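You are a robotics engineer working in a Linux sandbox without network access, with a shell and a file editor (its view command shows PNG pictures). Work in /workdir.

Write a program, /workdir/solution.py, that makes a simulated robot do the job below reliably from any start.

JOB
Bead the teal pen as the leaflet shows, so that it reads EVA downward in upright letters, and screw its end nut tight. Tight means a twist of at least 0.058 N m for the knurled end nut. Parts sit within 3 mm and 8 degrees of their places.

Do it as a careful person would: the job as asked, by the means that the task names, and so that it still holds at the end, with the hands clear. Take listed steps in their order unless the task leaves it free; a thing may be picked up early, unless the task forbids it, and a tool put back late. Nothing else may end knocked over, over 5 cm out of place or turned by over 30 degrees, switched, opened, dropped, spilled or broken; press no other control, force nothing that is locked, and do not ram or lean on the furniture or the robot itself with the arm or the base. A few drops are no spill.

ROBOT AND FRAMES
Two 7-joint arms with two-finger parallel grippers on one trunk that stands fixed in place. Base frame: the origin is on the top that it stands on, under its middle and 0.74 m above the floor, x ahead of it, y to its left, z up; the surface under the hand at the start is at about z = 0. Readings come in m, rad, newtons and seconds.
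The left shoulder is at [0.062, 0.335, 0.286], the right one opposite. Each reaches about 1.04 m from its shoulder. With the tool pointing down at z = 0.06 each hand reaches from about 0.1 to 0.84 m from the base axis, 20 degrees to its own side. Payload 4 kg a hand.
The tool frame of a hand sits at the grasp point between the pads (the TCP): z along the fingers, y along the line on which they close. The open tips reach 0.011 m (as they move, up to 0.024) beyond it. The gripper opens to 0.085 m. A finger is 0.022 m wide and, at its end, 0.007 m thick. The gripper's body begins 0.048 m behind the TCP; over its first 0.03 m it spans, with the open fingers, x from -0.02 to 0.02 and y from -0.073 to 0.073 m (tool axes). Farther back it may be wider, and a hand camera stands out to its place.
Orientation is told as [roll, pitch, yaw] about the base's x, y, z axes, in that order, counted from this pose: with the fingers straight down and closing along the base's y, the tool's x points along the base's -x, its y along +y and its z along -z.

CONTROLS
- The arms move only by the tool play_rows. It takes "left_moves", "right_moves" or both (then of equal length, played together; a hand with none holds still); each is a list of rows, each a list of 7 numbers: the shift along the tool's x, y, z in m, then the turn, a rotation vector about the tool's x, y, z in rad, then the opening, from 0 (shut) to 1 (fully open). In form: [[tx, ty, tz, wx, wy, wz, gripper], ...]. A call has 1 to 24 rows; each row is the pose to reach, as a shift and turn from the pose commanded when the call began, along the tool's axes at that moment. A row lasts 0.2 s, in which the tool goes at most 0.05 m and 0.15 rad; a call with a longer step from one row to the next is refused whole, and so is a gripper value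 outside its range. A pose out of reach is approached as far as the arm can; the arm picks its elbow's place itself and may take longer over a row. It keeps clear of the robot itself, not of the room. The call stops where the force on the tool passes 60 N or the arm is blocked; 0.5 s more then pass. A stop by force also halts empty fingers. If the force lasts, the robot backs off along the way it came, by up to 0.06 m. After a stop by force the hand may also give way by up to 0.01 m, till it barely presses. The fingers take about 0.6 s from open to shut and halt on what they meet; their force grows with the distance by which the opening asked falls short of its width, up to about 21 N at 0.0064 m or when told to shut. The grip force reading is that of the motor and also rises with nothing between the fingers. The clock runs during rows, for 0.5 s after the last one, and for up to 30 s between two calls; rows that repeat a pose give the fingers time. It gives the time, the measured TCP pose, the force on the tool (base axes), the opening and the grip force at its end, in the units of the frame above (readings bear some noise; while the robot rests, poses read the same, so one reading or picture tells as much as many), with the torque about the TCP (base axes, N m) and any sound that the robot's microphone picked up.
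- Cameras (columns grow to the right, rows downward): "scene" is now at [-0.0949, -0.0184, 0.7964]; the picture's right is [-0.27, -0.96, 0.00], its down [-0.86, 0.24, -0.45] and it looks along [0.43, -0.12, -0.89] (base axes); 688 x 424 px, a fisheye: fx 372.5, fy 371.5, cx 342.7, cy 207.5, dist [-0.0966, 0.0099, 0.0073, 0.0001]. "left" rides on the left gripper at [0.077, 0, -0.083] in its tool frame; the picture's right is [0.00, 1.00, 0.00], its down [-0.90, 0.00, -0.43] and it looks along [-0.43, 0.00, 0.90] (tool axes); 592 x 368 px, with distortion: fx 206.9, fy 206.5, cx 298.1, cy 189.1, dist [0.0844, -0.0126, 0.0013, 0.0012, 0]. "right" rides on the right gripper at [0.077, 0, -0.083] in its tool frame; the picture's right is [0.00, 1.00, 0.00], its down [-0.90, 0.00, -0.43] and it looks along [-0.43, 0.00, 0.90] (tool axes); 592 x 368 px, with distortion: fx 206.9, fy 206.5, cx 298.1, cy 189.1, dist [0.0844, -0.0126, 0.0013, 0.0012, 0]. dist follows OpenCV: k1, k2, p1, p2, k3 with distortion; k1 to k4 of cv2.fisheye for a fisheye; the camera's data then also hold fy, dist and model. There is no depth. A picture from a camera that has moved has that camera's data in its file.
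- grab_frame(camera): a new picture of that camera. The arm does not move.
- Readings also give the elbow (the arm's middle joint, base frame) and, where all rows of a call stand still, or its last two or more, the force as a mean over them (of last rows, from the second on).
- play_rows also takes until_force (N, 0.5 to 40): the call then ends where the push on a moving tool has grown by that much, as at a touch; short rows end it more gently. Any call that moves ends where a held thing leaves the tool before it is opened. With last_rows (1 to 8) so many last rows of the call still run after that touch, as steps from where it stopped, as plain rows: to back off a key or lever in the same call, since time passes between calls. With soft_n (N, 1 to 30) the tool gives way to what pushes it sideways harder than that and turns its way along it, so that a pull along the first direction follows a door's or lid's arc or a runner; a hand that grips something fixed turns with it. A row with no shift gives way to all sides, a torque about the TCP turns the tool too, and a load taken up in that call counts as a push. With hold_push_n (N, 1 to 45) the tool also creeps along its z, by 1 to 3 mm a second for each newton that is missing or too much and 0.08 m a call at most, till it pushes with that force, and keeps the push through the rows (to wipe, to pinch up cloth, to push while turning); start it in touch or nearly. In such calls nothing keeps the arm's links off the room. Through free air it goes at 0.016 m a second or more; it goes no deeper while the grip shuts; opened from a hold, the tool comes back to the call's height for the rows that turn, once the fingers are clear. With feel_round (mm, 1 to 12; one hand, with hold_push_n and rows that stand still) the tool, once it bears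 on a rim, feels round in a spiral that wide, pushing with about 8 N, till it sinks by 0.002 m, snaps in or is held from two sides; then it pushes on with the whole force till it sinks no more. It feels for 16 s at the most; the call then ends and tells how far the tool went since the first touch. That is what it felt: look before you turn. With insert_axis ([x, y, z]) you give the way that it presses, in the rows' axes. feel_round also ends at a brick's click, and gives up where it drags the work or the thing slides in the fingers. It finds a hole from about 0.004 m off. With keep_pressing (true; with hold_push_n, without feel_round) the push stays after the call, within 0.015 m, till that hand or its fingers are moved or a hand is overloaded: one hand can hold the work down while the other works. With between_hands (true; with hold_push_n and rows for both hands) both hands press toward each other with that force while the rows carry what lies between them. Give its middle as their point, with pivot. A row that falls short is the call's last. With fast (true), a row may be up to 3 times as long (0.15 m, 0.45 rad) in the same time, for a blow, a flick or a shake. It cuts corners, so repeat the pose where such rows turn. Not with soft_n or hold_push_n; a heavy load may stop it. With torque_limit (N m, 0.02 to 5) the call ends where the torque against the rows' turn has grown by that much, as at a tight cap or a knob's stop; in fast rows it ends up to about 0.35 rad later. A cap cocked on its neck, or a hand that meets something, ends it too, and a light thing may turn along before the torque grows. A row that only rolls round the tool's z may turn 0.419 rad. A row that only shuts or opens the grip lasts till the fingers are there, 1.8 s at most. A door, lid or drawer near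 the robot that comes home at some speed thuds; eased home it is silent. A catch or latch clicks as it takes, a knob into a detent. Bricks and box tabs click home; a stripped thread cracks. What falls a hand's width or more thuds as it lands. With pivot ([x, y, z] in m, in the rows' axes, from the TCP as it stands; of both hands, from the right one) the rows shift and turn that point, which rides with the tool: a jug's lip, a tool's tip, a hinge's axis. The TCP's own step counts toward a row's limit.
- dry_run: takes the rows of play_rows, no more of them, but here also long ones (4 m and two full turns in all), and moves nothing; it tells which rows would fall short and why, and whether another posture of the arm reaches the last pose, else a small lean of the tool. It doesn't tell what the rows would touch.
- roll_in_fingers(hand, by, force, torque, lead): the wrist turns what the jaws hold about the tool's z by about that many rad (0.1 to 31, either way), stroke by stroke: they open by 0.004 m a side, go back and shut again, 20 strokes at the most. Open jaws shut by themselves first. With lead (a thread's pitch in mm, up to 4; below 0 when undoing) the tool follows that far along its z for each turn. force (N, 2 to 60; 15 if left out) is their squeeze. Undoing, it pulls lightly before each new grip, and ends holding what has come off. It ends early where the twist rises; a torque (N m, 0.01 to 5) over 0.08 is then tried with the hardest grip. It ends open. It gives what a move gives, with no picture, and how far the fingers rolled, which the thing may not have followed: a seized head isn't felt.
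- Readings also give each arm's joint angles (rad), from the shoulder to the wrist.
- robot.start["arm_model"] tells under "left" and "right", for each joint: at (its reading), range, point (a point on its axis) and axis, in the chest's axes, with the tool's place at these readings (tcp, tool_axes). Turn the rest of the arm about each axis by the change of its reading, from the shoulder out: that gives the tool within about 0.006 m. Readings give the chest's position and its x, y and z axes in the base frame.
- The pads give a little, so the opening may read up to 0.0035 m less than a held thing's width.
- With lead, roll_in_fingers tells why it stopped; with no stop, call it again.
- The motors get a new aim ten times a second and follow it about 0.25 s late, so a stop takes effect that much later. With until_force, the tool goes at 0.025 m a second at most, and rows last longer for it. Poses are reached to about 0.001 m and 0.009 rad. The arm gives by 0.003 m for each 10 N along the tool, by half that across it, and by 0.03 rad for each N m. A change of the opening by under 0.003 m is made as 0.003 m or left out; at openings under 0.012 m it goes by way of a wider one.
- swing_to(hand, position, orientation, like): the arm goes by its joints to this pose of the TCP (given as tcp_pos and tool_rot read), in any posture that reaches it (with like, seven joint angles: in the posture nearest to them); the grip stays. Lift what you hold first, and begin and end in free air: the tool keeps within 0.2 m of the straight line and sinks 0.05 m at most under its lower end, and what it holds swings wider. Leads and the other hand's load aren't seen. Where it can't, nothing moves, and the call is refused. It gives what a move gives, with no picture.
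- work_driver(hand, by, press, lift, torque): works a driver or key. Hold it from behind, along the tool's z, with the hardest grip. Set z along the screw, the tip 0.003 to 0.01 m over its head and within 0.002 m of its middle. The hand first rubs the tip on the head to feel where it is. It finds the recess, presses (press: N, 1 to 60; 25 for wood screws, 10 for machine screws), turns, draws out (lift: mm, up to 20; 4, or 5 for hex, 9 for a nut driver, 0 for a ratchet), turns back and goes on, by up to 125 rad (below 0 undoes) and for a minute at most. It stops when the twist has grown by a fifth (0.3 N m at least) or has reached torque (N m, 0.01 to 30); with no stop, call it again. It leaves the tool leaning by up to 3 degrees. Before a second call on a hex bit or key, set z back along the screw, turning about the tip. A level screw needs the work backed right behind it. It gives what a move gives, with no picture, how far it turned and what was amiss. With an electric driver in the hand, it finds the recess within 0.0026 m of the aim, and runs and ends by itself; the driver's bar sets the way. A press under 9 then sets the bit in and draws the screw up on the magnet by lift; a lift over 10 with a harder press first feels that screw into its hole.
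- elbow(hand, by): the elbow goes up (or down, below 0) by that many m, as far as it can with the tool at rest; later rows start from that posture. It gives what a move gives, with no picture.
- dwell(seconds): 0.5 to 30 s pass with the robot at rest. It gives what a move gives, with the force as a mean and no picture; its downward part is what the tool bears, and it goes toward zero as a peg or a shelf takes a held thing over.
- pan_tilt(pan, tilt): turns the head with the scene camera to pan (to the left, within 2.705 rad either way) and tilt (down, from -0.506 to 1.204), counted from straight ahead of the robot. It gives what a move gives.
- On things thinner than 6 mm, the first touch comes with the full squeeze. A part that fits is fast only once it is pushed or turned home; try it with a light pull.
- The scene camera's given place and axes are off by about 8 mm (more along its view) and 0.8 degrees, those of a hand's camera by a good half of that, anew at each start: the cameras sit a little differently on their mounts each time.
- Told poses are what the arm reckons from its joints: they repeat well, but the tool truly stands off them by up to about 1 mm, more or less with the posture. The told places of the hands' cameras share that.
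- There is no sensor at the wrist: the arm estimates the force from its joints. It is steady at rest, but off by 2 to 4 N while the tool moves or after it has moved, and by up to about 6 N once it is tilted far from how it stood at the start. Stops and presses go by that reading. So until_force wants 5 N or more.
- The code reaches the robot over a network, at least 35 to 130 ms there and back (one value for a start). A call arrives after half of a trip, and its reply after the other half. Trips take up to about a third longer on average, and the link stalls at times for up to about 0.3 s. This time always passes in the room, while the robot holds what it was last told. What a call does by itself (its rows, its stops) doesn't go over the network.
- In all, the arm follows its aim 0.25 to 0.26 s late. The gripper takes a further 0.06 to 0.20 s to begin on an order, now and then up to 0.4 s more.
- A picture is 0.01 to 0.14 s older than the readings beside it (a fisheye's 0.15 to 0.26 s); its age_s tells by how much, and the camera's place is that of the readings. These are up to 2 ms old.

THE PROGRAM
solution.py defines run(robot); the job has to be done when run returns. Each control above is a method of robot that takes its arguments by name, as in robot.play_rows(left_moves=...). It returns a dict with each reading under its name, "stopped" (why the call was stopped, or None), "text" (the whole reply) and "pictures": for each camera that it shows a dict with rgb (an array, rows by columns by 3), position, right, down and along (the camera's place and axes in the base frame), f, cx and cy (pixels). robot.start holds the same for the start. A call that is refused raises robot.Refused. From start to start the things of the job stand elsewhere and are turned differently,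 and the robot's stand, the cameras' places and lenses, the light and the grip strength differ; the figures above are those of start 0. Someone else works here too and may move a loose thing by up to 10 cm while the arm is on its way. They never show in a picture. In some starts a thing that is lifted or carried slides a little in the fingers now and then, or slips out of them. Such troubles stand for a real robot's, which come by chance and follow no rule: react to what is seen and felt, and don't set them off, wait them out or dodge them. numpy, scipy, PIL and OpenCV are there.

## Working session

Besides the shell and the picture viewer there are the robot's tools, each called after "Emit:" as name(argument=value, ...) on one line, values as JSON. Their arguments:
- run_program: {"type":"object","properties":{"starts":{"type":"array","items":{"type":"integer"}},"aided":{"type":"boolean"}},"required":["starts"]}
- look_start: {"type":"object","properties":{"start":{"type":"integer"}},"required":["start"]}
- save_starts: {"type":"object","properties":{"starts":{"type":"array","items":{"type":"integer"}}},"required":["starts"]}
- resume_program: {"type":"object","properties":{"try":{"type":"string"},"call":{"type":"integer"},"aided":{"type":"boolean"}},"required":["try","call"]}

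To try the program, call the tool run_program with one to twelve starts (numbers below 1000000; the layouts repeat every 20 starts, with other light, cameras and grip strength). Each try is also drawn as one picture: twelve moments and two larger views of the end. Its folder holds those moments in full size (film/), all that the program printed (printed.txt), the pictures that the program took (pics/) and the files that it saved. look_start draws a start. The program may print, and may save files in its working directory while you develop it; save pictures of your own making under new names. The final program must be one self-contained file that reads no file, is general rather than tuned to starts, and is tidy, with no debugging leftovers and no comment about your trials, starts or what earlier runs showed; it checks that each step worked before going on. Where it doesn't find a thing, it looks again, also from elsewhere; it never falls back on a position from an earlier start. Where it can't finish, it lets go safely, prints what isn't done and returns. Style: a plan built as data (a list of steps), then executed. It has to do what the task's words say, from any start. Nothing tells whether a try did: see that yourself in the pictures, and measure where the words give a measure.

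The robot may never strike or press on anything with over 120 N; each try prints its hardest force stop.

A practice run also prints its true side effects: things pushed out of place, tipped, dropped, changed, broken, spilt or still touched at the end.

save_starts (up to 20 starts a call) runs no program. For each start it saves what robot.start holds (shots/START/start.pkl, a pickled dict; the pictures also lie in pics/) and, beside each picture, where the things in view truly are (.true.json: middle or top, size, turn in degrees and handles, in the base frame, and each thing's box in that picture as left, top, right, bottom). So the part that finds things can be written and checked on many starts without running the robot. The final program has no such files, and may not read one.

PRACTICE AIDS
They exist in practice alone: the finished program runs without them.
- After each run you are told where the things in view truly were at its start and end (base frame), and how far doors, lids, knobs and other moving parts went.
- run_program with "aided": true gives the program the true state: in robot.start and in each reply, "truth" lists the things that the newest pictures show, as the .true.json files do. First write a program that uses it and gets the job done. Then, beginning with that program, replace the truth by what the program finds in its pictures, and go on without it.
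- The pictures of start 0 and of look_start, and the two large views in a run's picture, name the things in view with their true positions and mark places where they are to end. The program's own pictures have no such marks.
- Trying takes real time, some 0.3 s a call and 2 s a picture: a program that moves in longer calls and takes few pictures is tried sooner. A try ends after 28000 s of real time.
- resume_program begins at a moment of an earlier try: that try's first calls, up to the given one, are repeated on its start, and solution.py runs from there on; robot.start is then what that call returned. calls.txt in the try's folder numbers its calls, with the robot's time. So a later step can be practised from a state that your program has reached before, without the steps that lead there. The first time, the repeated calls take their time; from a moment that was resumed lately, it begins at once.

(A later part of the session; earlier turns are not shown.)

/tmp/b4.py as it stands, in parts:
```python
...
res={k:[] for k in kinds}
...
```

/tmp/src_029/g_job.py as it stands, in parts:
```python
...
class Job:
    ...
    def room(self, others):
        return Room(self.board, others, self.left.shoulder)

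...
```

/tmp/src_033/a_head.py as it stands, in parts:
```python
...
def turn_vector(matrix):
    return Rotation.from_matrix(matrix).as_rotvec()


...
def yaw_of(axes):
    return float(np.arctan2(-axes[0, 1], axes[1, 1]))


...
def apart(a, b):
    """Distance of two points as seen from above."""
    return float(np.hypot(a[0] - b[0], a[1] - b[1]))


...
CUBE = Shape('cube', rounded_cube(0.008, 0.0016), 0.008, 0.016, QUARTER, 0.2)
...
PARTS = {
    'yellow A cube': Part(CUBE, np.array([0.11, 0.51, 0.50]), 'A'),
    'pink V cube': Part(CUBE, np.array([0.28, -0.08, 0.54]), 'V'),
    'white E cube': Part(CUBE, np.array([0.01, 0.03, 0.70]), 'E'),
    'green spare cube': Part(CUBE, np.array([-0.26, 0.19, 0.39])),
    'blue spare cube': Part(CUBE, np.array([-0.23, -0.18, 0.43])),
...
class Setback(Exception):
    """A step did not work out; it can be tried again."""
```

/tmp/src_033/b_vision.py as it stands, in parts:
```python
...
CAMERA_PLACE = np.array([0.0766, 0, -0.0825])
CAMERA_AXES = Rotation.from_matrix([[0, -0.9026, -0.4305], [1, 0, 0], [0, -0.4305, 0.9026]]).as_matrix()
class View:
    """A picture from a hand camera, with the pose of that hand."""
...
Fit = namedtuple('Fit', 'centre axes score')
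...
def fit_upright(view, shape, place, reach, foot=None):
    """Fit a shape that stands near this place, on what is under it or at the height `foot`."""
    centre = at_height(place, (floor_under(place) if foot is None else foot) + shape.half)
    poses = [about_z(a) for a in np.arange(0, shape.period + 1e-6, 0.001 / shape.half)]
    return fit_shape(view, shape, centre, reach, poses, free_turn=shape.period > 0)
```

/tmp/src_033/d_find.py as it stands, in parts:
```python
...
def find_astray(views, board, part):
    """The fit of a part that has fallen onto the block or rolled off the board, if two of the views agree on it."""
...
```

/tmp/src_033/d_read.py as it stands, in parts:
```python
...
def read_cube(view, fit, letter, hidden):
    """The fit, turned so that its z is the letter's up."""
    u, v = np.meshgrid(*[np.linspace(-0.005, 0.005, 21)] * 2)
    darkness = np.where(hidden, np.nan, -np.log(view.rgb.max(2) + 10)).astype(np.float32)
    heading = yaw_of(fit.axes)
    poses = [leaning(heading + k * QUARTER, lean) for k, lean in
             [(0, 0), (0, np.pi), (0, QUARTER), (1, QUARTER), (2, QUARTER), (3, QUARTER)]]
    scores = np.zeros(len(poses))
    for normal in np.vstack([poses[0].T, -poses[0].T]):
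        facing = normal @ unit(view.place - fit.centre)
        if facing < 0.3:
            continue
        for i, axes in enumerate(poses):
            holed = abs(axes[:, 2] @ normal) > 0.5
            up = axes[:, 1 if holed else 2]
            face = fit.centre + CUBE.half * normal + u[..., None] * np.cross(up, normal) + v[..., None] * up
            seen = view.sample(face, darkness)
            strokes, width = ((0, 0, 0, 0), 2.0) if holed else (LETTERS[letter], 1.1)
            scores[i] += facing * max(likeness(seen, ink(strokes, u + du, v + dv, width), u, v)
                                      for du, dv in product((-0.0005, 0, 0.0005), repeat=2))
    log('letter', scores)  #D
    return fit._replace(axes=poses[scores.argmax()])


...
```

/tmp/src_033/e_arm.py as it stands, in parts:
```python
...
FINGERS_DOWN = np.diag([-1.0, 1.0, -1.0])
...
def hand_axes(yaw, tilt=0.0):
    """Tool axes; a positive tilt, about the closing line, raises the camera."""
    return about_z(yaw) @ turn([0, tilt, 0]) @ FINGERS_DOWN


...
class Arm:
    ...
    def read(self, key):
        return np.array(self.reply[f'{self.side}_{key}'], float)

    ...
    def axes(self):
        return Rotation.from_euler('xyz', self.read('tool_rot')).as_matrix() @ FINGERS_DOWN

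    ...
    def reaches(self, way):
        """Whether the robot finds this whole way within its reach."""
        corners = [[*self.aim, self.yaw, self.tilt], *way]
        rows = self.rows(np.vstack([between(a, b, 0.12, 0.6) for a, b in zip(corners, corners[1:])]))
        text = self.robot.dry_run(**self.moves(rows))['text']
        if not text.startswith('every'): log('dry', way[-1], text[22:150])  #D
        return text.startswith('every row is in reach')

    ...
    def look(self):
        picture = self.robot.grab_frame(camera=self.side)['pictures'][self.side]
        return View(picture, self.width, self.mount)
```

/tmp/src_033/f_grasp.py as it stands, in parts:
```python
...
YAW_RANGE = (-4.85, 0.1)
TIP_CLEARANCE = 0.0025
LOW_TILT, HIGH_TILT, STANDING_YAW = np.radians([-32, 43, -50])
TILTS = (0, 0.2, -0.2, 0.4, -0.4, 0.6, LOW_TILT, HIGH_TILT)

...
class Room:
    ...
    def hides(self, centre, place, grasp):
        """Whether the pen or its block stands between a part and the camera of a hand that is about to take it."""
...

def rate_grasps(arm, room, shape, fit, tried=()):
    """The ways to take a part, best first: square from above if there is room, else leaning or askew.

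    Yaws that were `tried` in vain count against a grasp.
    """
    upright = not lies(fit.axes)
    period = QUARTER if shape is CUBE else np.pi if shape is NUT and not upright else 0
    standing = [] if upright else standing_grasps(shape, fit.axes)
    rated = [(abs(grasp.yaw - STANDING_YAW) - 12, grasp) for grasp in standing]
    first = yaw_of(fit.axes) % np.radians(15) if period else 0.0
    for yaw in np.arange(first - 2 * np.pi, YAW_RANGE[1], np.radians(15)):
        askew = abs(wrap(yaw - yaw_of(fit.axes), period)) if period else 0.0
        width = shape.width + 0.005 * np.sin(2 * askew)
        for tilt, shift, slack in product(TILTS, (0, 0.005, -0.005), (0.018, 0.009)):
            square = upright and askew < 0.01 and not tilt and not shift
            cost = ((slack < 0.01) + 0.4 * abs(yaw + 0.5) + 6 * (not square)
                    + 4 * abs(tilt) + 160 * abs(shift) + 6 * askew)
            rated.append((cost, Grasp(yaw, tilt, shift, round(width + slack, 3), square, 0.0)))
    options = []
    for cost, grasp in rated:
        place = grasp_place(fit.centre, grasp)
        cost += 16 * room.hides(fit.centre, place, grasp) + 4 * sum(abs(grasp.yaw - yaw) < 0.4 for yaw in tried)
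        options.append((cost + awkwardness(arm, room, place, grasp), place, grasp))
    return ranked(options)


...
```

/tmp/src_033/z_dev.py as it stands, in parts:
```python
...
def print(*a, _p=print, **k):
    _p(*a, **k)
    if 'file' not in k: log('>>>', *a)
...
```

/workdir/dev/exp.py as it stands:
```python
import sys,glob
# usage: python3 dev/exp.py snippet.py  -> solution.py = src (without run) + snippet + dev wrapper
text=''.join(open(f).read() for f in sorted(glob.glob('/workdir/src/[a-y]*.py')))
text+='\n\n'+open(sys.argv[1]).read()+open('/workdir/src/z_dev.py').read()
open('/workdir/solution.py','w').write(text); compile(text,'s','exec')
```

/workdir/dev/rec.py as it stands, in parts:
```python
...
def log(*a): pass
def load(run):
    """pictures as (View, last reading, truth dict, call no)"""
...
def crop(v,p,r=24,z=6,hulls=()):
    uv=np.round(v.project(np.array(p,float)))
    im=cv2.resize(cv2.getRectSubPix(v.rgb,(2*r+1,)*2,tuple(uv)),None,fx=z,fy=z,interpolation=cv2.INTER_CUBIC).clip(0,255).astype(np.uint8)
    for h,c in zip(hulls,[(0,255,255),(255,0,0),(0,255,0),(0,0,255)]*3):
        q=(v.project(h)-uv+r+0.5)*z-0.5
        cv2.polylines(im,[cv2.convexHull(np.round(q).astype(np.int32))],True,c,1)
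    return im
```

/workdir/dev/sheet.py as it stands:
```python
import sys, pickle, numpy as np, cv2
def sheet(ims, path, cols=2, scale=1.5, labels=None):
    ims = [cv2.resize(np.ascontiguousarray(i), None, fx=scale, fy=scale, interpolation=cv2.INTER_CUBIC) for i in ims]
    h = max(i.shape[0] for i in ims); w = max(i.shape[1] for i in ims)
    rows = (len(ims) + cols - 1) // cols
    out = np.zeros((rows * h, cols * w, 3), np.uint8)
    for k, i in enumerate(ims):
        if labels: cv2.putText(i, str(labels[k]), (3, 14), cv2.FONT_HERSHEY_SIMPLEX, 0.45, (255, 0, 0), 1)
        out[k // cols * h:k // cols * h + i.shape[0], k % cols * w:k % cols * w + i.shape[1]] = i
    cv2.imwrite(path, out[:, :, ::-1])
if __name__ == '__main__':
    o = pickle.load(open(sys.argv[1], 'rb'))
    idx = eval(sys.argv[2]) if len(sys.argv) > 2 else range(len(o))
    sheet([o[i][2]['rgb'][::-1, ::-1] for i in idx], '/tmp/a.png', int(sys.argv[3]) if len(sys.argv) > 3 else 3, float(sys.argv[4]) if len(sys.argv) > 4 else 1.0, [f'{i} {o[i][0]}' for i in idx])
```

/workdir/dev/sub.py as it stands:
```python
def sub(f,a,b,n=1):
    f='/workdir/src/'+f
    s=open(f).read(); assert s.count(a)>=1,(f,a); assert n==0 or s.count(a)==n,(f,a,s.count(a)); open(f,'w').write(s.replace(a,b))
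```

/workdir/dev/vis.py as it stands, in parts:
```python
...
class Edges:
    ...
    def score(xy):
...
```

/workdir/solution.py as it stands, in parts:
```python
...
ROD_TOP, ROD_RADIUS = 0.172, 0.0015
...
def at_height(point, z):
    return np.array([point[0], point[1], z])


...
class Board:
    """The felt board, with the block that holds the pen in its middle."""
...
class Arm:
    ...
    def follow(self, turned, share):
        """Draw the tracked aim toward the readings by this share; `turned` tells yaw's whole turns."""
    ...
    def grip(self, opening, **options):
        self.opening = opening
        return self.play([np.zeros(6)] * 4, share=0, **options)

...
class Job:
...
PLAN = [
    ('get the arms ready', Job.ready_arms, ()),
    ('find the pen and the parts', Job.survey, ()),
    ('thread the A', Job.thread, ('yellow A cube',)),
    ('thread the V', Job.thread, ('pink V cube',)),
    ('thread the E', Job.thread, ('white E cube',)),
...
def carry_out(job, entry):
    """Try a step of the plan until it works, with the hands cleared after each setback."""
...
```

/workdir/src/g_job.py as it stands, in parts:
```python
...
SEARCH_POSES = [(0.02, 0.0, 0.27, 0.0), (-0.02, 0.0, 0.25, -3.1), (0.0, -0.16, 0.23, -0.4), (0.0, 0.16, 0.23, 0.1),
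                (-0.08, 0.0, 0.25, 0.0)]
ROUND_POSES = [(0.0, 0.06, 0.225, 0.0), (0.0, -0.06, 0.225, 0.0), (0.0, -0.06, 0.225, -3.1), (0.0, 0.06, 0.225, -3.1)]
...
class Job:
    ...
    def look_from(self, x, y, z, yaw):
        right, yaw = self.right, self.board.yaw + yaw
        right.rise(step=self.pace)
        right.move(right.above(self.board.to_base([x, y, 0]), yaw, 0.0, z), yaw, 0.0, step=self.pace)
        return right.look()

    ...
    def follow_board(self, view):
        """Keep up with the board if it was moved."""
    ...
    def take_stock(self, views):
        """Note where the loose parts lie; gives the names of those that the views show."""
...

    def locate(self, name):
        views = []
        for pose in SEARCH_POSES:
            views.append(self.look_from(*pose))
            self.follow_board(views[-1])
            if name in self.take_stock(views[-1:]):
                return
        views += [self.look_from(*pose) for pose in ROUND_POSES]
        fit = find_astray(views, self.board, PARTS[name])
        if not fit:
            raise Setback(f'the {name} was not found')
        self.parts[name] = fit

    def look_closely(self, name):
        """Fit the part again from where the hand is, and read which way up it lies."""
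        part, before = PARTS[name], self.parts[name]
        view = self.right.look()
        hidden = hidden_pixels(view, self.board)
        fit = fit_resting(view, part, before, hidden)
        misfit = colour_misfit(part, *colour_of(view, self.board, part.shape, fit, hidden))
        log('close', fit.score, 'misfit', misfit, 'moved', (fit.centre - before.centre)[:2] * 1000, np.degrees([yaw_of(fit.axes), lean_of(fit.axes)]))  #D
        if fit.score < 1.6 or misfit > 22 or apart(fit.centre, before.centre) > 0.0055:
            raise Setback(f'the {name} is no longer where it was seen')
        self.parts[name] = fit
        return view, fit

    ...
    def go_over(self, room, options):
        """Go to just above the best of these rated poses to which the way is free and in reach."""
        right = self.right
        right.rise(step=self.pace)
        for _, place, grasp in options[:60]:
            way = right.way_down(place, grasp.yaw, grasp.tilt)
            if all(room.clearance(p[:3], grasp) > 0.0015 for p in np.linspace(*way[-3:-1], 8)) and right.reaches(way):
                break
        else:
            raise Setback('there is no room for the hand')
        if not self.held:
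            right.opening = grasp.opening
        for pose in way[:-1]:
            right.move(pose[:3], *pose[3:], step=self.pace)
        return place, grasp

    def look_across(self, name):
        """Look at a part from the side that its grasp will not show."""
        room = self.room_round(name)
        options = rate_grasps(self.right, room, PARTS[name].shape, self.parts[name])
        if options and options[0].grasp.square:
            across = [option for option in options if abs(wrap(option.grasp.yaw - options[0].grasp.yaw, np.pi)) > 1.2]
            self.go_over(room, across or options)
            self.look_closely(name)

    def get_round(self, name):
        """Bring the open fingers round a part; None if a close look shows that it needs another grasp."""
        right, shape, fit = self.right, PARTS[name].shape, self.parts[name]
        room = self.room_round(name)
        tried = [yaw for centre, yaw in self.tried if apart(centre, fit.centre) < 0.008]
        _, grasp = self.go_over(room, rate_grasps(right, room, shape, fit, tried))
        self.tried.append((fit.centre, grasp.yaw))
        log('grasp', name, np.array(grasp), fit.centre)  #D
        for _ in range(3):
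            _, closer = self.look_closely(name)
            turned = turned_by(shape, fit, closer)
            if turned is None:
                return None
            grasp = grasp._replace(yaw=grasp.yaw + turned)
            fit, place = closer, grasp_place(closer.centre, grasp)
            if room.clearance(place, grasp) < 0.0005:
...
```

```bash
cd /workdir; cat > /tmp/a25.py <<'EOF'
exec(open('/workdir/dev/rec.py').read())
P,rec=load('033_start146')
start,_=pickle.load(open('runs/033_start146/rec.pkl','rb'))
print(np.array(start['arm_model']['right']['range']).T)
for i in list(range(112,118))+list(range(141,150))+list(range(154,160)):
    k,kw,r=rec[i]
    if 'time' in r and k!='grab_frame': print(i+1,k,len(kw.get('right_moves',[])),np.array(r['right_tcp_pos'])*100,np.array(r['right_tool_rot']),np.array(r['right_joint angles']),np.array(r['right_elbow']))
    elif k=='dry_run': print(i+1,r['text'][:200])
print(rec[116][2]['text'][:700])
ims=[]
for p in (30,35,37,38,39,46,47):
    v,last,T,c=P[p]; t=np.array(T['white']['centre']); f=fit_upright(v,CUBE,t,0.006)
    print(p,f.score,(f.centre-t)*1000,np.degrees(yaw_of(f.axes)),T['white']['yaw'])
    ims.append(crop(v,t,40,4,[f.centre+CUBE.points@f.axes.T]))
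sheet(ims,'/tmp/s.png',4,1,['']*len(ims))
EOF
python3 /tmp/a25.py
```

```text
[[-3.05 -2.2  -3.05  0.03 -3.05 -2.04 -3.05]
 [ 3.05  2.2   3.05  2.53  3.05  2.04  3.05]]
113 play_rows 4 [40.69  3.31 22.32] [ 0.    0.   -0.57] [ 0.52  0.57 -0.47  1.42  0.26  1.21  1.55] [ 0.26 -0.22  0.64]
114 every row is in reach
115 play_rows 12 [43.1   8.03 22.49] [-0.   -0.   -2.06] [ 0.78  0.65 -0.1   1.21  0.06  1.29  0.21] [ 0.24 -0.16  0.62]
116 play_rows 5 [41.29  5.71 22.67] [ 0.02 -0.52 -2.06] [ 0.87  1.03 -0.1   0.58  0.19  2.05  0.19] [ 0.3  -0.06  0.5 ]
117 play_rows 4 [41.3   5.71 22.65] [ 0.02 -0.52 -2.06] [ 0.87  1.03 -0.1   0.58  0.19  2.05  0.19] [ 0.3  -0.06  0.5 ]
118 play_rows 4 [41.2   5.75 22.68] [-0.    0.   -2.05] [ 0.7   0.58 -0.22  1.33  0.13  1.24  0.16] [ 0.24 -0.19  0.64]
142 every row is in reach
143 play_rows 16 [43.23  8.15 22.5 ] [-0.    0.   -2.07] [ 0.73  0.66 -0.2   1.2   0.12  1.29  0.16] [ 0.26 -0.16  0.62]
144 play_rows 5 [41.46  5.97 22.46] [ 0.   -0.51 -2.07] [ 0.92  1.03  0.16  0.57 -0.01  2.05  0.27] [ 0.28 -0.04  0.5 ]
145 play_rows 4 [42.36  6.53  7.03] [-0.   -0.53 -2.06] [ 0.92  1.2   0.14  0.71 -0.01  1.76  0.24] [ 0.3  -0.02  0.44]
147 play_rows 1 [43.16  8.04 10.01] [-0.   -0.53 -2.06] [ 0.92  1.23  0.14  0.53 -0.01  1.9   0.24] [ 0.31 -0.02  0.43]
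148 play_rows 4 [41.69  6.64 20.83] [ 0.01 -0.52 -2.07] [ 0.93  1.07  0.19  0.53 -0.03  2.05  0.27] [ 0.28 -0.04  0.49]
149 play_rows 1 [41.62  6.78 21.85] [ 0.   -0.51 -2.07] [ 0.95  1.05  0.25  0.54 -0.08  2.05  0.29] [ 0.28 -0.03  0.49]
150 play_rows 4 [42.11  7.37 21.81] [-0.    0.   -2.07] [ 0.95  0.62  0.21  1.28 -0.13  1.25  0.34] [ 0.21 -0.13  0.63]
155 play_rows 4 [35.84  5.98 22.51] [-0.01 -0.   -0.49] [ 0.84  0.51 -0.12  1.46  0.07  1.19  1.68] [ 0.2  -0.18  0.65]
156 play_rows 5 [35.86  5.88 22.51] [-0.   -0.56 -0.49] [1.28 0.55 0.05 1.55 0.56 1.2  1.17] [ 0.13 -0.12  0.65]
157 play_rows 4 [37.94  4.74  6.92] [ 0.01 -0.56 -0.5 ] [1.28 0.79 0.12 1.71 0.66 0.83 0.96] [ 0.15 -0.04  0.58]
159 play_rows 2 [38.44  4.11  5.63] [ 0.   -0.56 -0.37] [1.28 0.78 0.14 1.81 0.76 0.7  0.96] [ 0.15 -0.05  0.58]
160 play_rows 5 [39.43  3.69  3.9 ] [ 0.   -0.56 -0.37] [1.27 0.82 0.16 1.81 0.78 0.65 0.94] [ 0.16 -0.04  0.57]
time: 179.1
left_tcp_pos: [0.3801, 0.5496, 0.3596]
left_tool_rot: [0.005, 0.997, 2.204]
left_force: [1.2, -1.5, 0.4]
left_wrist_torque: [0.19, 0.16, 0.0]
left_grip_width: 0.0852
left_finger_force: 0.0
left_joint angles: [-1.038, 0.442, 0.237, 1.593, 2.29, -1.81, -0.81]
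left_elbow: [0.1468, 0.489, 0.6662]
right_tcp_pos: [0.413, 0.0571, 0.2265]
right_tool_rot: [0.016, -0.522, -2.06]
right_force: [1.0, -0.7, -0.9]
right_wrist_torque: [-0.05, 0.35, -0.24]
right_grip_width: 0.0341
right_finger_force: 0.0
right_joint angles: [0.869, 1.026, -0.096, 0.576, 0.19, 2.051, 0.19]
right_elbow: [0.2961, -0.0591, 0.5041]
right hand out of reach, approached as far as the arm can: row 1 (row 1: joint 6 at its
30 2.191794574853911 [ 0.28  0.   -0.  ] 61.74692079005251 152.0
35 1.335494386015521 [-0.57  0.4   0.  ] 63.07860219632553 152.0
37 1.6537991011096036 [0.65 0.81 0.  ] 68.96107262912192 152.0
38 1.6585494522620812 [ 2.83 -0.06  0.  ] 70.23806914564581 152.0
39 1.572256845639777 [0.38 0.75 0.  ] 63.43536045847714 152.0
46 1.649355753394714 [0.77 0.79 0.  ] 62.65123235740582 152.0
47 1.6016069887878486 [ 2.58 -0.77  0.  ] 66.29038324346517 152.0
```

View /tmp/s.png

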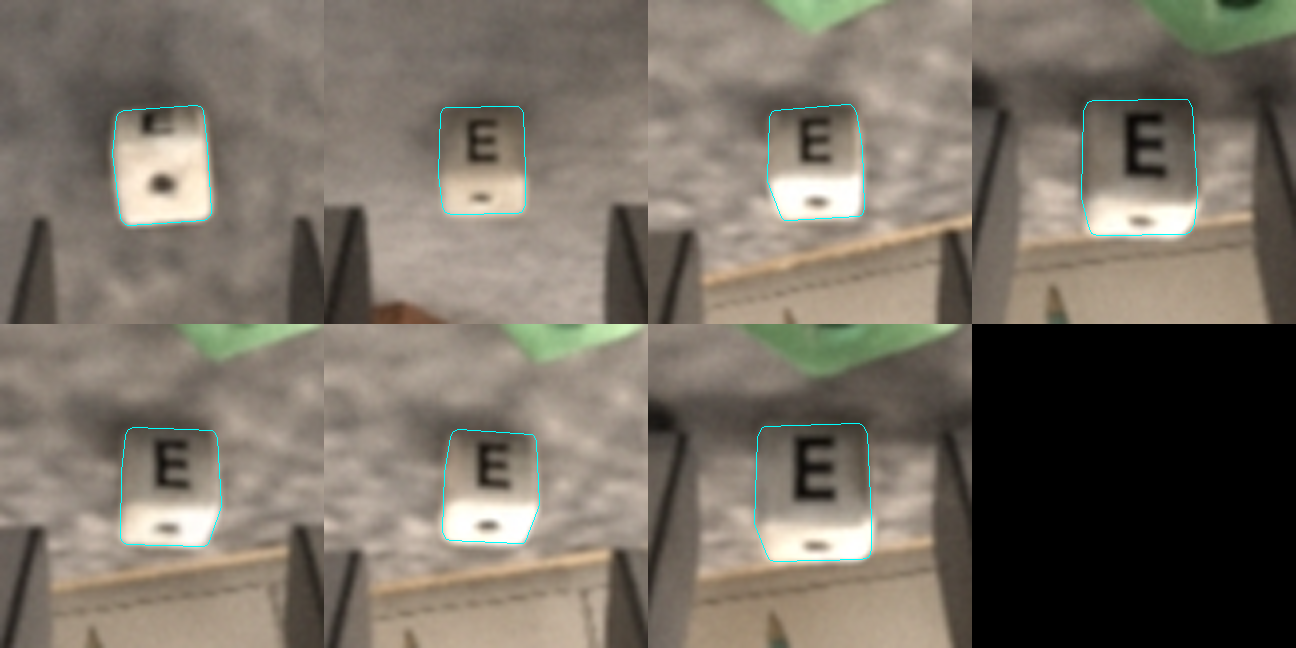

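```bash
cd /workdir; cat > /tmp/a26.py <<'EOF'
exec(open('/workdir/dev/rec.py').read())
P,rec=load('033_start148')
for i in list(range(101,117)):
    k,kw,r=rec[i]
    if 'time' in r and k!='grab_frame': print(i+1,k,len(kw.get('right_moves',[])),np.array(kw['right_moves'][-1][:3])*1000,np.array(r['right_tcp_pos'])*1000,np.array(r['right_force']),r['stopped'])
    elif k=='grab_frame':
        v=View(r['pictures']['right'],0.03,np.zeros(6)); print(i+1,'pic',v.tool_place*1000)
EOF
python3 /tmp/a26.py; for d in runs/032_* runs/033_*; do echo -n "${d#runs/} "; grep " at \[" $d/log.txt | sed 's/.* at \[//; s/\]//' | awk '{printf "%.1f ", $3}' | cut -c1-70; echo; done
```

```text
102 play_rows 4 [  0.06   0.11 151.6 ] [384.8  52.3  73. ] [-0.7 -0.2  0.6] None
103 pic [383.93  52.71  70.81]
104 play_rows 2 [-1.64  1.51 14.87] [381.6  51.3  58. ] [-0.2 -0.4 -0.3] None
105 play_rows 5 [ 0.02 -0.13 19.88] [382.1  51.6  38.3] [0.1 0.  0.6] None
106 pic [381.17  52.62  35.99]
107 play_rows 1 [  0.02   0.   -25.  ] [382.3  52.   63.8] [-0.6 -0.8 -0.2] None
108 pic [381.37  52.89  61.37]
109 play_rows 1 [0.   0.33 5.07] [382.2  51.1  58.8] [-1.  -0.8  0.5] None
110 play_rows 6 [-0.13 -0.03 20.07] [382.   51.1  37.7] [ 0.9 -0.1 -1.7] None
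111 pic [380.89  52.09  36.03]
112 play_rows 1 [  0.02   0.   -25.  ] [382.1  51.5  63.8] [ 0.7 -0.3 -0.7] None
113 pic [381.35  52.63  61.4 ]
114 play_rows 1 [-0.07 -0.27  5.08] [382.5  51.5  58.1] [ 0.4 -0.2 -0.4] None
115 play_rows 5 [-0.14  0.02 19.9 ] [381.1  51.7  38.2] [ 0.2 -0.2 -0.9] None
116 pic [380.22  52.8   36.01]
117 play_rows 1 [  0.02  -0.   -25.  ] [381.7  51.6  63.8] [ 1.6 -0.8 -0.3] None
032_start126 -0.1 -0.3 -1.1 -0.2 -0.7 0.3 -0.6 

032_start127 -0.1 -0.2 -0.2 -0.0 -0.2 -0.1 

032_start128 -0.4 -0.2 0.1 0.9 -0.4 0.4 -0.6 -0.5 0.5 -0.6 0.3 -0.1 -0.9 -0.8 -0.4 

032_start129 -0.2 -0.6 -0.6 -0.7 -0.2 0.2 0.1 0.2 -0.6 

032_start130 -0.1 -0.5 -0.3 0.1 -0.1 -0.7 -0.0 

032_start131 -0.2 -0.8 0.1 0.4 -0.0 

032_start132 -0.8 -0.5 -0.6 -0.0 -0.7 -0.5 -0.9 

032_start133 -0.0 -0.1 -0.6 -0.1 0.2 -0.5 

032_start134 -0.6 -0.5 -0.8 -0.6 -0.3 -0.6 

032_start135 -1.2 -0.4 0.0 -0.3 -0.8 -0.2 0.1 

032_start136 -0.2 -0.2 -0.1 0.7 -0.1 0.5 0.3 

032_start137 -0.9 -0.4 -0.6 -1.0 -0.7 

033_start138 -0.3 

033_start139 -0.5 -0.5 -0.4 -0.4 -0.2 

033_start140 -0.3 -0.1 -0.3 0.3 -0.3 -0.2 0.0 -0.7 -0.2 

033_start141 -0.2 -0.3 0.3 -0.2 -0.6 0.1 

033_start142 -0.5 -0.1 0.2 -0.3 0.2 -0.5 -0.1 

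033_start143 -0.1 -0.0 -0.7 -0.7 -0.2 

033_start144 0.1 0.2 -0.3 -0.8 -0.6 

033_start145 -0.8 -1.1 -0.8 -0.2 -0.9 0.0 

033_start146 0.1 -0.3 0.0 -0.8 1.1 0.4 

033_start147 -0.9 -0.4 -0.3 -0.0 -1.0 -1.1 

033_start148 -2.3 -2.2 -2.5 -2.2 -2.5 -1.8 -1.9 -2.5 -2.5 -2.5 -2.5 -2.3 -2.6 -2.2 

033_start149 -0.6 -0.6 -0.7 -0.7 -0.5 
```

```bash
cd /workdir; cat > /tmp/a27.py <<'EOF'
exec(open('/workdir/dev/rec.py').read())
import os
for d in sorted(glob.glob('runs/03[23]_*')):
    s,rec=pickle.load(open(d+'/rec.pkl','rb'))
    p=s['pictures']['right']; A=Rotation.from_euler('xyz',s['right_tool_rot']).as_matrix()@FINGERS_DOWN
    C=np.column_stack([p[k] for k in('right','down','along')])
    print(d[-3:],((np.array(p['position'])-s['right_tcp_pos'])@A-CAMERA_PLACE)*1000,np.degrees(turn_vector(CAMERA_AXES.T@A.T@Rotation.from_matrix(C).as_matrix())), [l.split('mount')[1][:50] for l in open(d+'/log.txt') if 'mount' in l][-1])
print([k for k in [r for k,kw,r in rec if k=='grab_frame'][0]])
EOF
python3 /tmp/a27.py; grep -n "tool_place\|tool_axes\|CAMERA_PLACE\|CAMERA_AXES\|slack" src/*.py
```

```text
126 [0.94 0.31 0.25] [-0.06 -0.11 -0.03]  [1.32 3.79 1.94 -7.21 4.09 -2.57] scatter 0.1566 
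127 [ 1.14 -0.1   0.24] [-0.03 -0.04  0.05]  [2.25 -4.53 -0.87 -8.10 -3.94 -0.88] scatter 0.14
128 [-0.4  -0.15  0.3 ] [ 0.04  0.12 -0.06]  [3.38 -0.11 -5.07 -9.60 4.69 -0.71] scatter 0.086
129 [0.94 0.   0.04] [-0.03  0.03 -0.06]  [-1.67 0.62 -1.34 -0.69 3.56 2.51] scatter 0.1331
130 [ 0.02 -0.67  0.22] [-0.01  0.05  0.07]  [-5.07 -0.04 -5.17 1.13 1.44 -3.55] scatter 0.148
131 [0.12 0.55 0.02] [-0.02 -0.03 -0.04]  [-3.07 3.36 11.74 9.34 -1.59 -1.70] scatter 0.158
132 [ 0.8 -0.3 -0.1] [ 0.05 -0.05 -0.01]  [1.06 4.99 -8.85 -3.31 3.55 2.52] scatter 0.1195 
133 [1.  0.5 0.1] [-0.05  0.01 -0.04]  [-1.19 -3.53 -0.72 -5.07 -1.93 5.37] scatter 0.13
134 [0.64 0.1  0.15] [ 0.06 -0.01  0.04]  [-0.79 1.27 -3.31 -9.61 4.74 4.69] scatter 0.1185
135 [-0.74  0.3   0.35] [-0.04  0.02  0.  ]  [3.66 2.38 -1.38 0.74 -0.48 8.47] scatter 0.2756 
136 [-0.33  0.45 -0.01] [0.04 0.01 0.02]  [-0.08 -8.34 -1.13 1.17 -5.43 6.16] scatter 0.158
137 [-0.36 -0.5   0.35] [0.11 0.   0.09]  [0.27 4.24 1.65 1.75 -0.10 2.19] scatter 0.1097 [
138 [0.7 0.6 0.2] [-0.11 -0.01 -0.14]  [-1.00 3.99 5.30 0.30 -2.44 4.02] scatter 0.0916 
139 [0.5  0.65 0.3 ] [ 0.09 -0.01  0.02]  [-2.72 3.07 -2.73 0.52 6.19 5.41] scatter 0.1589 
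140 [0.2  0.59 0.3 ] [ 0.03 -0.06 -0.03]  [-0.70 0.18 0.15 -3.02 3.56 -6.93] scatter 0.1766
141 [0.  0.4 0.2] [ 0.02 -0.06 -0.08]  [3.74 3.51 6.94 2.65 -2.23 -3.45] scatter 0.08775
142 [-0.4 -0.4  0.2] [-0.06 -0.   -0.03]  [0.91 -0.78 -1.12 -0.96 -2.68 -2.23] scatter 0.13
143 [0.84 0.54 0.04] [ 0.18 -0.02 -0.05]  [2.36 1.94 -1.11 -2.41 -5.06 10.62] scatter 0.056
144 [ 0.4  -0.58  0.5 ] [ 0.01 -0.13  0.01]  [1.34 1.87 -2.71 -6.05 7.77 -6.39] scatter 0.0849
145 [ 0.9 -0.6  0.3] [0.03 0.1  0.03]  [-3.96 0.08 1.65 9.32 0.64 1.21] scatter 0.09133 
146 [ 0.84 -0.24  0.34] [-0.04 -0.01 -0.09]  [-0.58 -0.21 6.93 1.71 8.86 5.82] scatter 0.2031 
147 [0.2  0.92 0.3 ] [-0.01 -0.09 -0.01]  [4.68 4.28 -2.31 6.96 0.10 -2.02] scatter 0.1108 
148 [-0.2   0.56  2.2 ] [ 0.   -0.08  0.15]  [0.20 -2.96 -14.06 -0.27 5.09 -3.11] scatter 0.13
149 [0.66 0.77 0.56] [-0.04 -0.05  0.03]  [1.40 1.55 -6.64 -1.22 0.98 7.75] scatter 0.1486 
['stopped', 'text', 'taken', 'truth', 'pictures']
src/b_vision.py:5:CAMERA_PLACE = np.array([0.0766, 0, -0.0825])
src/b_vision.py:6:CAMERA_AXES = Rotation.from_matrix([[0, -0.9026, -0.4305], [1, 0, 0], [0, -0.4305, 0.9026]]).as_matrix()
src/b_vision.py:20:        self.tool_axes = self.told_axes @ CAMERA_AXES.T
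src/b_vision.py:21:        self.tool_place = self.told_place - self.tool_axes @ CAMERA_PLACE
src/d_find.py:51:    fingers = [view.tool_place + solid * [1.15, 1, 1] @ view.tool_axes.T
src/f_grasp.py:64:        camera = place + hand_axes(grasp.yaw, grasp.tilt) @ CAMERA_PLACE
src/f_grasp.py:108:        for tilt, shift, slack in product(TILTS, (0, 0.005, -0.005), (0.018, 0.009)):
src/f_grasp.py:110:            cost = ((slack < 0.01) + 0.4 * abs(yaw + 0.5) + 6 * (not square)
src/f_grasp.py:112:            rated.append((cost, Grasp(yaw, tilt, shift, round(width + slack, 3), square, 0.0)))
src/g_job.py:40:        self.slack = np.zeros(3)
src/g_job.py:211:            offset = (closer.centre - view.tool_place) @ view.tool_axes
src/g_job.py:215:                return Held(name, offset * [1, 0, 1], closer.axes[:, 2] @ view.tool_axes, grasp)
src/g_job.py:275:        fit = fit_shape(view, shape._replace(holed=4 * shape.holed), view.tool_place + view.tool_axes @ offset, 0.004,
src/g_job.py:276:                        [view.tool_axes @ FINGERS_DOWN], normal=view.tool_axes[:, 0], free_turn=False)
src/g_job.py:277:        seen = (fit.centre - view.tool_place) @ view.tool_axes
src/g_job.py:304:        self.slack = self.right.place - views[1].tool_place + views[1].tool_axes @ slid
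src/g_job.py:310:        place = goal - hand_axes(yaw) @ self.held.offset + self.slack
src/g_job.py:315:            error = view.tool_place + view.tool_axes @ self.held_offset(view) - goal
```

```bash
cd /workdir; cat > /tmp/e3.py <<'EOF'
exec(open('/workdir/dev/sub.py').read())
s=open('src/g_job.py').read()
old=s[s.index('    def locate(self, name):'):s.index('    def look_closely')]
sub('g_job.py', old, '''    def locate(self, name):
        """Look for a part from one pose after another; at last also on the block and round the board."""
        views, places, seen = [], [self.parts[name].centre] if name in self.parts else [], False
        for pose in SEARCH_POSES:
            views.append(self.look_from(*pose))
            self.follow_board(views[-1])
            if name in self.take_stock(views[-1:]):
                # A part on the block seems to lie on the felt behind it, so near the block two looks must agree.
                place, seen = self.parts[name].centre, True
                if apart(place, self.board.centre) > 0.075 or any(apart(place, other) < 0.004 for other in places):
                    return
                places.append(place)
        views += [self.look_from(*pose) for pose in ROUND_POSES]
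        fit = find_astray(views, self.board, PARTS[name])
        if fit:
            self.parts[name] = fit
        elif not seen:
            raise Setback(f'the {name} was not found')

''')
sub('g_job.py', '''        part, before = PARTS[name], self.parts[name]
        view = self.right.look()
''', '''        part, before = PARTS[name], self.parts.pop(name)
        view = self.right.look()
''')
sub('g_job.py', '''            right.opening = grasp.opening
        for pose''', '''            right.opening = grasp.opening
            self.tried.append((place, grasp.yaw))
        for pose''')
sub('g_job.py', '''        tried = [yaw for centre, yaw in self.tried if apart(centre, fit.centre) < 0.008]
        _, grasp = self.go_over(room, rate_grasps(right, room, shape, fit, tried))
        self.tried.append((fit.centre, grasp.yaw))
''', '''        grasp = self.go_over(room, rate_grasps(right, room, shape, fit, self.tried)).grasp
''')
sub('g_job.py', '''        options = rate_grasps(self.right, room, PARTS[name].shape, self.parts[name])
''', '''        options = rate_grasps(self.right, room, PARTS[name].shape, self.parts[name], self.tried)
''')
sub('g_job.py', '''        for _, place, grasp in options[:60]:
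            way''', '''        for _, place, grasp in options[:60]:
            way''')
sub('g_job.py', "        grasp = self.go_over(room, rate_grasps(right, room, shape, fit, self.tried)).grasp\n", "        _, grasp = self.go_over(room, rate_grasps(right, room, shape, fit, self.tried))\n")
sub('g_job.py', '''            offset = (closer.centre - view.tool_place) @ view.tool_axes
            error = offset - (fit.centre - place) @ hand_axes(grasp.yaw, grasp.tilt)
            log('at', error * 1000)  #D
            if np.abs(error).max() < 0.002:
''', '''            error = (closer.centre - right.place - (fit.centre - place)) @ right.axes
            log('at', error * 1000)  #D
            if (np.abs(error) < GRASP_TOLERANCE).all():
                offset = (closer.centre - view.tool_place) @ view.tool_axes
''')
sub('f_grasp.py', "TIP_CLEARANCE = 0.0025\n", "TIP_CLEARANCE = 0.0025\nGRASP_TOLERANCE = np.array([0.003, 0.002, 0.0022])\n")
sub('f_grasp.py', '''def rate_grasps(arm, room, shape, fit, tried=()):''', '''def rate_grasps(arm, room, shape, fit, tried):''')
sub('f_grasp.py', '''    Yaws that were `tried` in vain count against a grasp.''', '''    The places and yaws that were `tried` in vain count against grasps like them.''')
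sub('f_grasp.py', '''        cost += 16 * room.hides(fit.centre, place, grasp) + 4 * sum(abs(grasp.yaw - yaw) < 0.4 for yaw in tried)
''', '''        failures = sum(apart(place, other) < 0.03 and abs(grasp.yaw - yaw) < 0.4 for other, yaw in tried)
        cost += 16 * room.hides(fit.centre, place, grasp) + 4 * failures ** 2
''')
sub('e_arm.py', '''        """Whether the robot finds this whole way within its reach."""
        corners = [[*self.aim, self.yaw, self.tilt], *way]
''', '''        """Whether the robot finds this whole way within its reach, with some tilt to spare."""
        corners = [[*self.aim, self.yaw, self.tilt], *way * [1, 1, 1, 1, 1.15]]
''')
sub('d_read.py', '''    """The fit, turned so that its z is the letter's up."""''', '''    """The fit, turned so that its z is the letter's up; a letter that reads well adds to its score."""''')
sub('d_read.py', "    return fit._replace(axes=poses[scores.argmax()])\n", "    return Fit(fit.centre, poses[scores.argmax()], fit.score + 0.6 * max(scores.max() - 0.5, 0))\n")
EOF
python3 /tmp/e3.py; python3 build.py; grep -n "del self.parts" src/g_job.py; grep -n "" runs/033_start146/calls.txt | sed -n 103,108p | cut -c1-100;  sed -n 28,34p runs/033_start138/calls.txt | cut -c1-100
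```

```text
1602 lines
236:            del self.parts[name]
103:103 157.1 s play_rows
104:104 157.6 s dry_run
105:105 160.1 s play_rows
106:106 161.9 s play_rows
107:107 164.4 s play_rows
108:108 164.5 s grab_frame
28 63.2 s grab_frame
29 65.2 s play_rows
30 65.3 s grab_frame
31 66.3 s play_rows
32 68.1 s play_rows
33 68.9 s play_rows
34 69.9 s play_rows
```

```bash
cd /workdir; cat > dev/mkres.py <<'EOF'
"""mkres.py RUN STEP : solution.py that resumes RUN at plan step STEP (2..6) with both hands empty"""
import sys,pickle,re,subprocess,numpy as np
run,step=sys.argv[1],int(sys.argv[2])
s,rec=pickle.load(open(f'/workdir/runs/{run}/rec.pkl','rb'))
model={k:{'point':np.round(s['arm_model'][k]['point'],4).tolist()} for k in('left','right')}
mount=re.findall(r'mount \[([^\]]*)\]',open(f'/workdir/runs/{run}/log.txt').read())[-1].split()
board=[t for t in s['truth'] if t['name'].startswith('grey')][0]['centre']
names=['yellow A cube','pink V cube','white E cube','purple bead'][:step-2]
open('/tmp/res.py','w').write(f'''
def run(robot):
    robot.start.setdefault('arm_model',{model})
    job=Job(robot)
    job.left.yaw=0; job.left.follow(2.2,1)
    if job.right.yaw>0.5: job.right.yaw-=2*np.pi
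    job.right.mount=np.array([{",".join(mount)}])/1e3
    job.board=Board(np.array([{board[0]},{board[1]},0]),0.0); job.rod=at_height(job.board.centre,ROD_TOP)
    for n in {names}:
        job.loose.remove(n); job.board.stack_top+=2*PARTS[n].shape.half
    job.right.grip(0.04)
    for e in PLAN[{step}:{int(sys.argv[3]) if len(sys.argv)>3 else 99}]:
        if not carry_out(job,e): print('Not done',e[0]); return
    print('Done')
''')
subprocess.run(['python3','dev/exp.py','/tmp/res.py'])
EOF
python3 dev/mkres.py 033_start138 2 3; grep -n "left the tool" runs/033_start138/log.txt runs/033_start146/log.txt | cut -c1-120
```

```text
runs/033_start138/log.txt:15:c31 p9 t66    ! ['heard: thud', 'stopped in row 2 (right hand): the held thing left the too
runs/033_start138/log.txt:16:c31 p9 t66 >>> thread the A: the right arm was stopped: the held thing left the tool
runs/033_start146/log.txt:48:c82 p24 t130    ! ['heard: thud', 'stopped in row 9 (right hand): the held thing left the t
runs/033_start146/log.txt:49:c82 p24 t130 >>> thread the E: the right arm was stopped: the held thing left the tool
runs/033_start146/log.txt:62:c105 p28 t160    ! ['heard: thud', 'stopped in row 11 (right hand): the held thing left the
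runs/033_start146/log.txt:63:c105 p28 t160 >>> thread the E: the right arm was stopped: the held thing left the tool
```

Emit:
resume_program(try="033_start138", call=37, aided=true)

```text
start 138: the program ran to its end; ended at 174 s after 72 calls; force stops 0; side effects: none; picture: runs/034_start138/film.png
truly, at the start (base frame, m): yellow letter cube middle [0.359, -0.229, 0.02], turned 160.0 degrees; pink letter cube middle [0.374, 0.064, 0.02], turned 121.0 degrees; white letter cube middle [0.397, -0.237, 0.02], turned 71.0 degrees; purple focal bead middle [0.232, -0.251, 0.021], turned -74.0 degrees; knurled end nut middle [0.255, -0.072, 0.02], turned 160.0 degrees; leaflet middle [0.627, -0.082, 0.133], turned -90.0 degrees; teal pen middle [0.365, -0.12, 0.094], turned -90.0 degrees; blue letter cube middle [0.415, -0.33, 0.02], turned -104.0 degrees; green letter cube middle [0.405, 0.01, 0.02], turned -82.0 degrees; grey project board middle [0.365, -0.12, 0.027], turned -90.0 degrees
truly, at the end (base frame, m): yellow letter cube middle [0.365, -0.119, 0.108], turned 180.0 degrees; pink letter cube middle [0.374, 0.064, 0.02], turned 121.0 degrees; white letter cube middle [0.397, -0.237, 0.02], turned 71.0 degrees; purple focal bead middle [0.232, -0.251, 0.021], turned -74.0 degrees; knurled end nut middle [0.255, -0.072, 0.02], turned 160.0 degrees; teal pen middle [0.365, -0.12, 0.094], turned -90.0 degrees; grey project board middle [0.365, -0.12, 0.027], turned -90.0 degrees; blue letter cube middle [0.415, -0.33, 0.02], turned -104.0 degrees; green letter cube middle [0.405, 0.01, 0.02], turned -82.0 degrees; leaflet middle [0.627, -0.082, 0.133], turned -90.0 degrees
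Done
```

```bash
cd /workdir; grep -v "held\|hover\|block 1\|block 2" runs/034_start138/log.txt | cut -c1-170 | head -40; python3 dev/mkres.py 033_start146 4 5
```

```text
c3 p0 t75 stock ye4 pi1 wh0 gr0 bl0 pu0 en0 7
c6 p1 t82 stock ye5 pi0 wh0 gr0 bl0 pu0 en0 7
c8 p2 t87 stock wh0 gr0 bl0 pu0 4
c10 p3 t89 stock pi1 wh0 gr1 bl1 en0 5
c12 p4 t92 stock ye1 pi1 wh0 gr0 bl0 pu0 en0 7
c21 p8 t103 astray 32 [(2.73, [0.367, -0.09, 0.062]), (2.74, [0.366, -0.09, 0.062]), (2.77, [0.367, -0.09, 0.062]), (2.77, [0.367, -0.09, 0.062])]
c25 p8 t116 grasp yellow A cube [-1.52 -0.40 0.00 0.03 0.00 0.00] [0.3666 -0.0898 0.062]
c26 p9 t116 letter [1.30 0.88 0.68 0.80 0.67 0.76]
c26 p9 t116 close 3.602 misfit 0.8567 moved [-0.3281 -0.3102] [0.2977 0]
c29 p10 t119 letter [1.28 0.80 0.72 0.78 0.69 0.79]
c29 p10 t119 close 3.248 misfit 6.049 moved [-0.12 -0.75] [0.1158 0]
c29 p10 t119 at [-0.5392 0.5649 -0.1074]
c30 p10 t121 shut 0.016 [-1.20 0.20 -0.80]
c37 p10 t131 set down [0.335 0.0099 0.0399] [-1.57 -0.40 0.00 0.03 0.00 0.00]
c45 p11 t142 stock ye1 pi1 wh0 gr0 bl0 pu0 en0 7
c48 p11 t147 grasp yellow A cube [-0.00 0.00 0.00 0.03 1.00 0.00] [0.3358 0.0008 0.02]
c49 p12 t147 letter [1.29 1.04 0.73 0.64 0.75 0.64]
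c49 p12 t147 close 3.22 misfit 1.281 moved [-0.5559 0.1106] [0.0463 0]
c52 p13 t150 letter [1.31 0.96 0.72 0.66 0.74 0.66]
c52 p13 t150 close 3.349 misfit 0.4027 moved [0.3253 0.3332] [-0.1204 0]
c52 p13 t150 at [0.2295 -0.1071 0.0005]
c53 p13 t151 shut 0.016 [-0.80 1.00 2.00]
c58 p15 t159 rod 1.863 [0.80 0.80]
c65 p17 t166 sunk 9.558 False [-1.90 -0.90 3.40]
c66 p17 t169 seat 0.04176 False [-0.70 0.10 0.70]
c72 p19 t174 on pen ye [2.42 2.37] [0.1304 0.3123 -0.1443] 2.982 [0.78 1.52]
c72 p19 t174 >>> Done
c72 p19 t174 real 187.6
```

Emit:
resume_program(try="033_start146", call=107, aided=true)

```text
start 146: the program ran to its end; ended at 371 s after 149 calls; force stops 0; side effects: none; picture: runs/035_start146/film.png
truly, at the start (base frame, m): yellow letter cube middle [0.391, -0.2, 0.02], turned 180.0 degrees; pink letter cube middle [0.382, 0.111, 0.02], turned 98.0 degrees; white letter cube middle [0.334, -0.113, 0.02], turned -5.0 degrees; purple focal bead middle [0.24, -0.143, 0.021], turned 156.0 degrees; knurled end nut middle [0.208, 0.082, 0.02], turned -25.0 degrees; teal pen middle [0.315, -0.07, 0.094], turned -90.0 degrees; green letter cube middle [0.355, 0.06, 0.02], turned -82.0 degrees; blue letter cube middle [0.365, -0.28, 0.02], turned -104.0 degrees; leaflet middle [0.573, -0.07, 0.133], turned -90.0 degrees; grey project board middle [0.315, -0.07, 0.027], turned -90.0 degrees
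truly, at the end (base frame, m): yellow letter cube middle [0.312, -0.07, 0.108], turned 179.0 degrees; pink letter cube middle [0.312, -0.069, 0.124], turned 179.0 degrees; white letter cube middle [0.311, -0.069, 0.14], turned 0.0 degrees; purple focal bead middle [0.24, -0.143, 0.021], turned 156.0 degrees; knurled end nut middle [0.208, 0.082, 0.02], turned -25.0 degrees; teal pen middle [0.313, -0.07, 0.094], turned -90.0 degrees; grey project board middle [0.315, -0.07, 0.027], turned -90.0 degrees; blue letter cube middle [0.365, -0.28, 0.02], turned -104.0 degrees; green letter cube middle [0.355, 0.06, 0.02], turned -82.0 degrees; leaflet middle [0.573, -0.07, 0.133], turned -90.0 degrees
thread the E: the right arm was stopped: the held thing left the tool
thread the E: the white E cube is no longer where it was seen
thread the E: the white E cube is no longer where it was seen
Done
```

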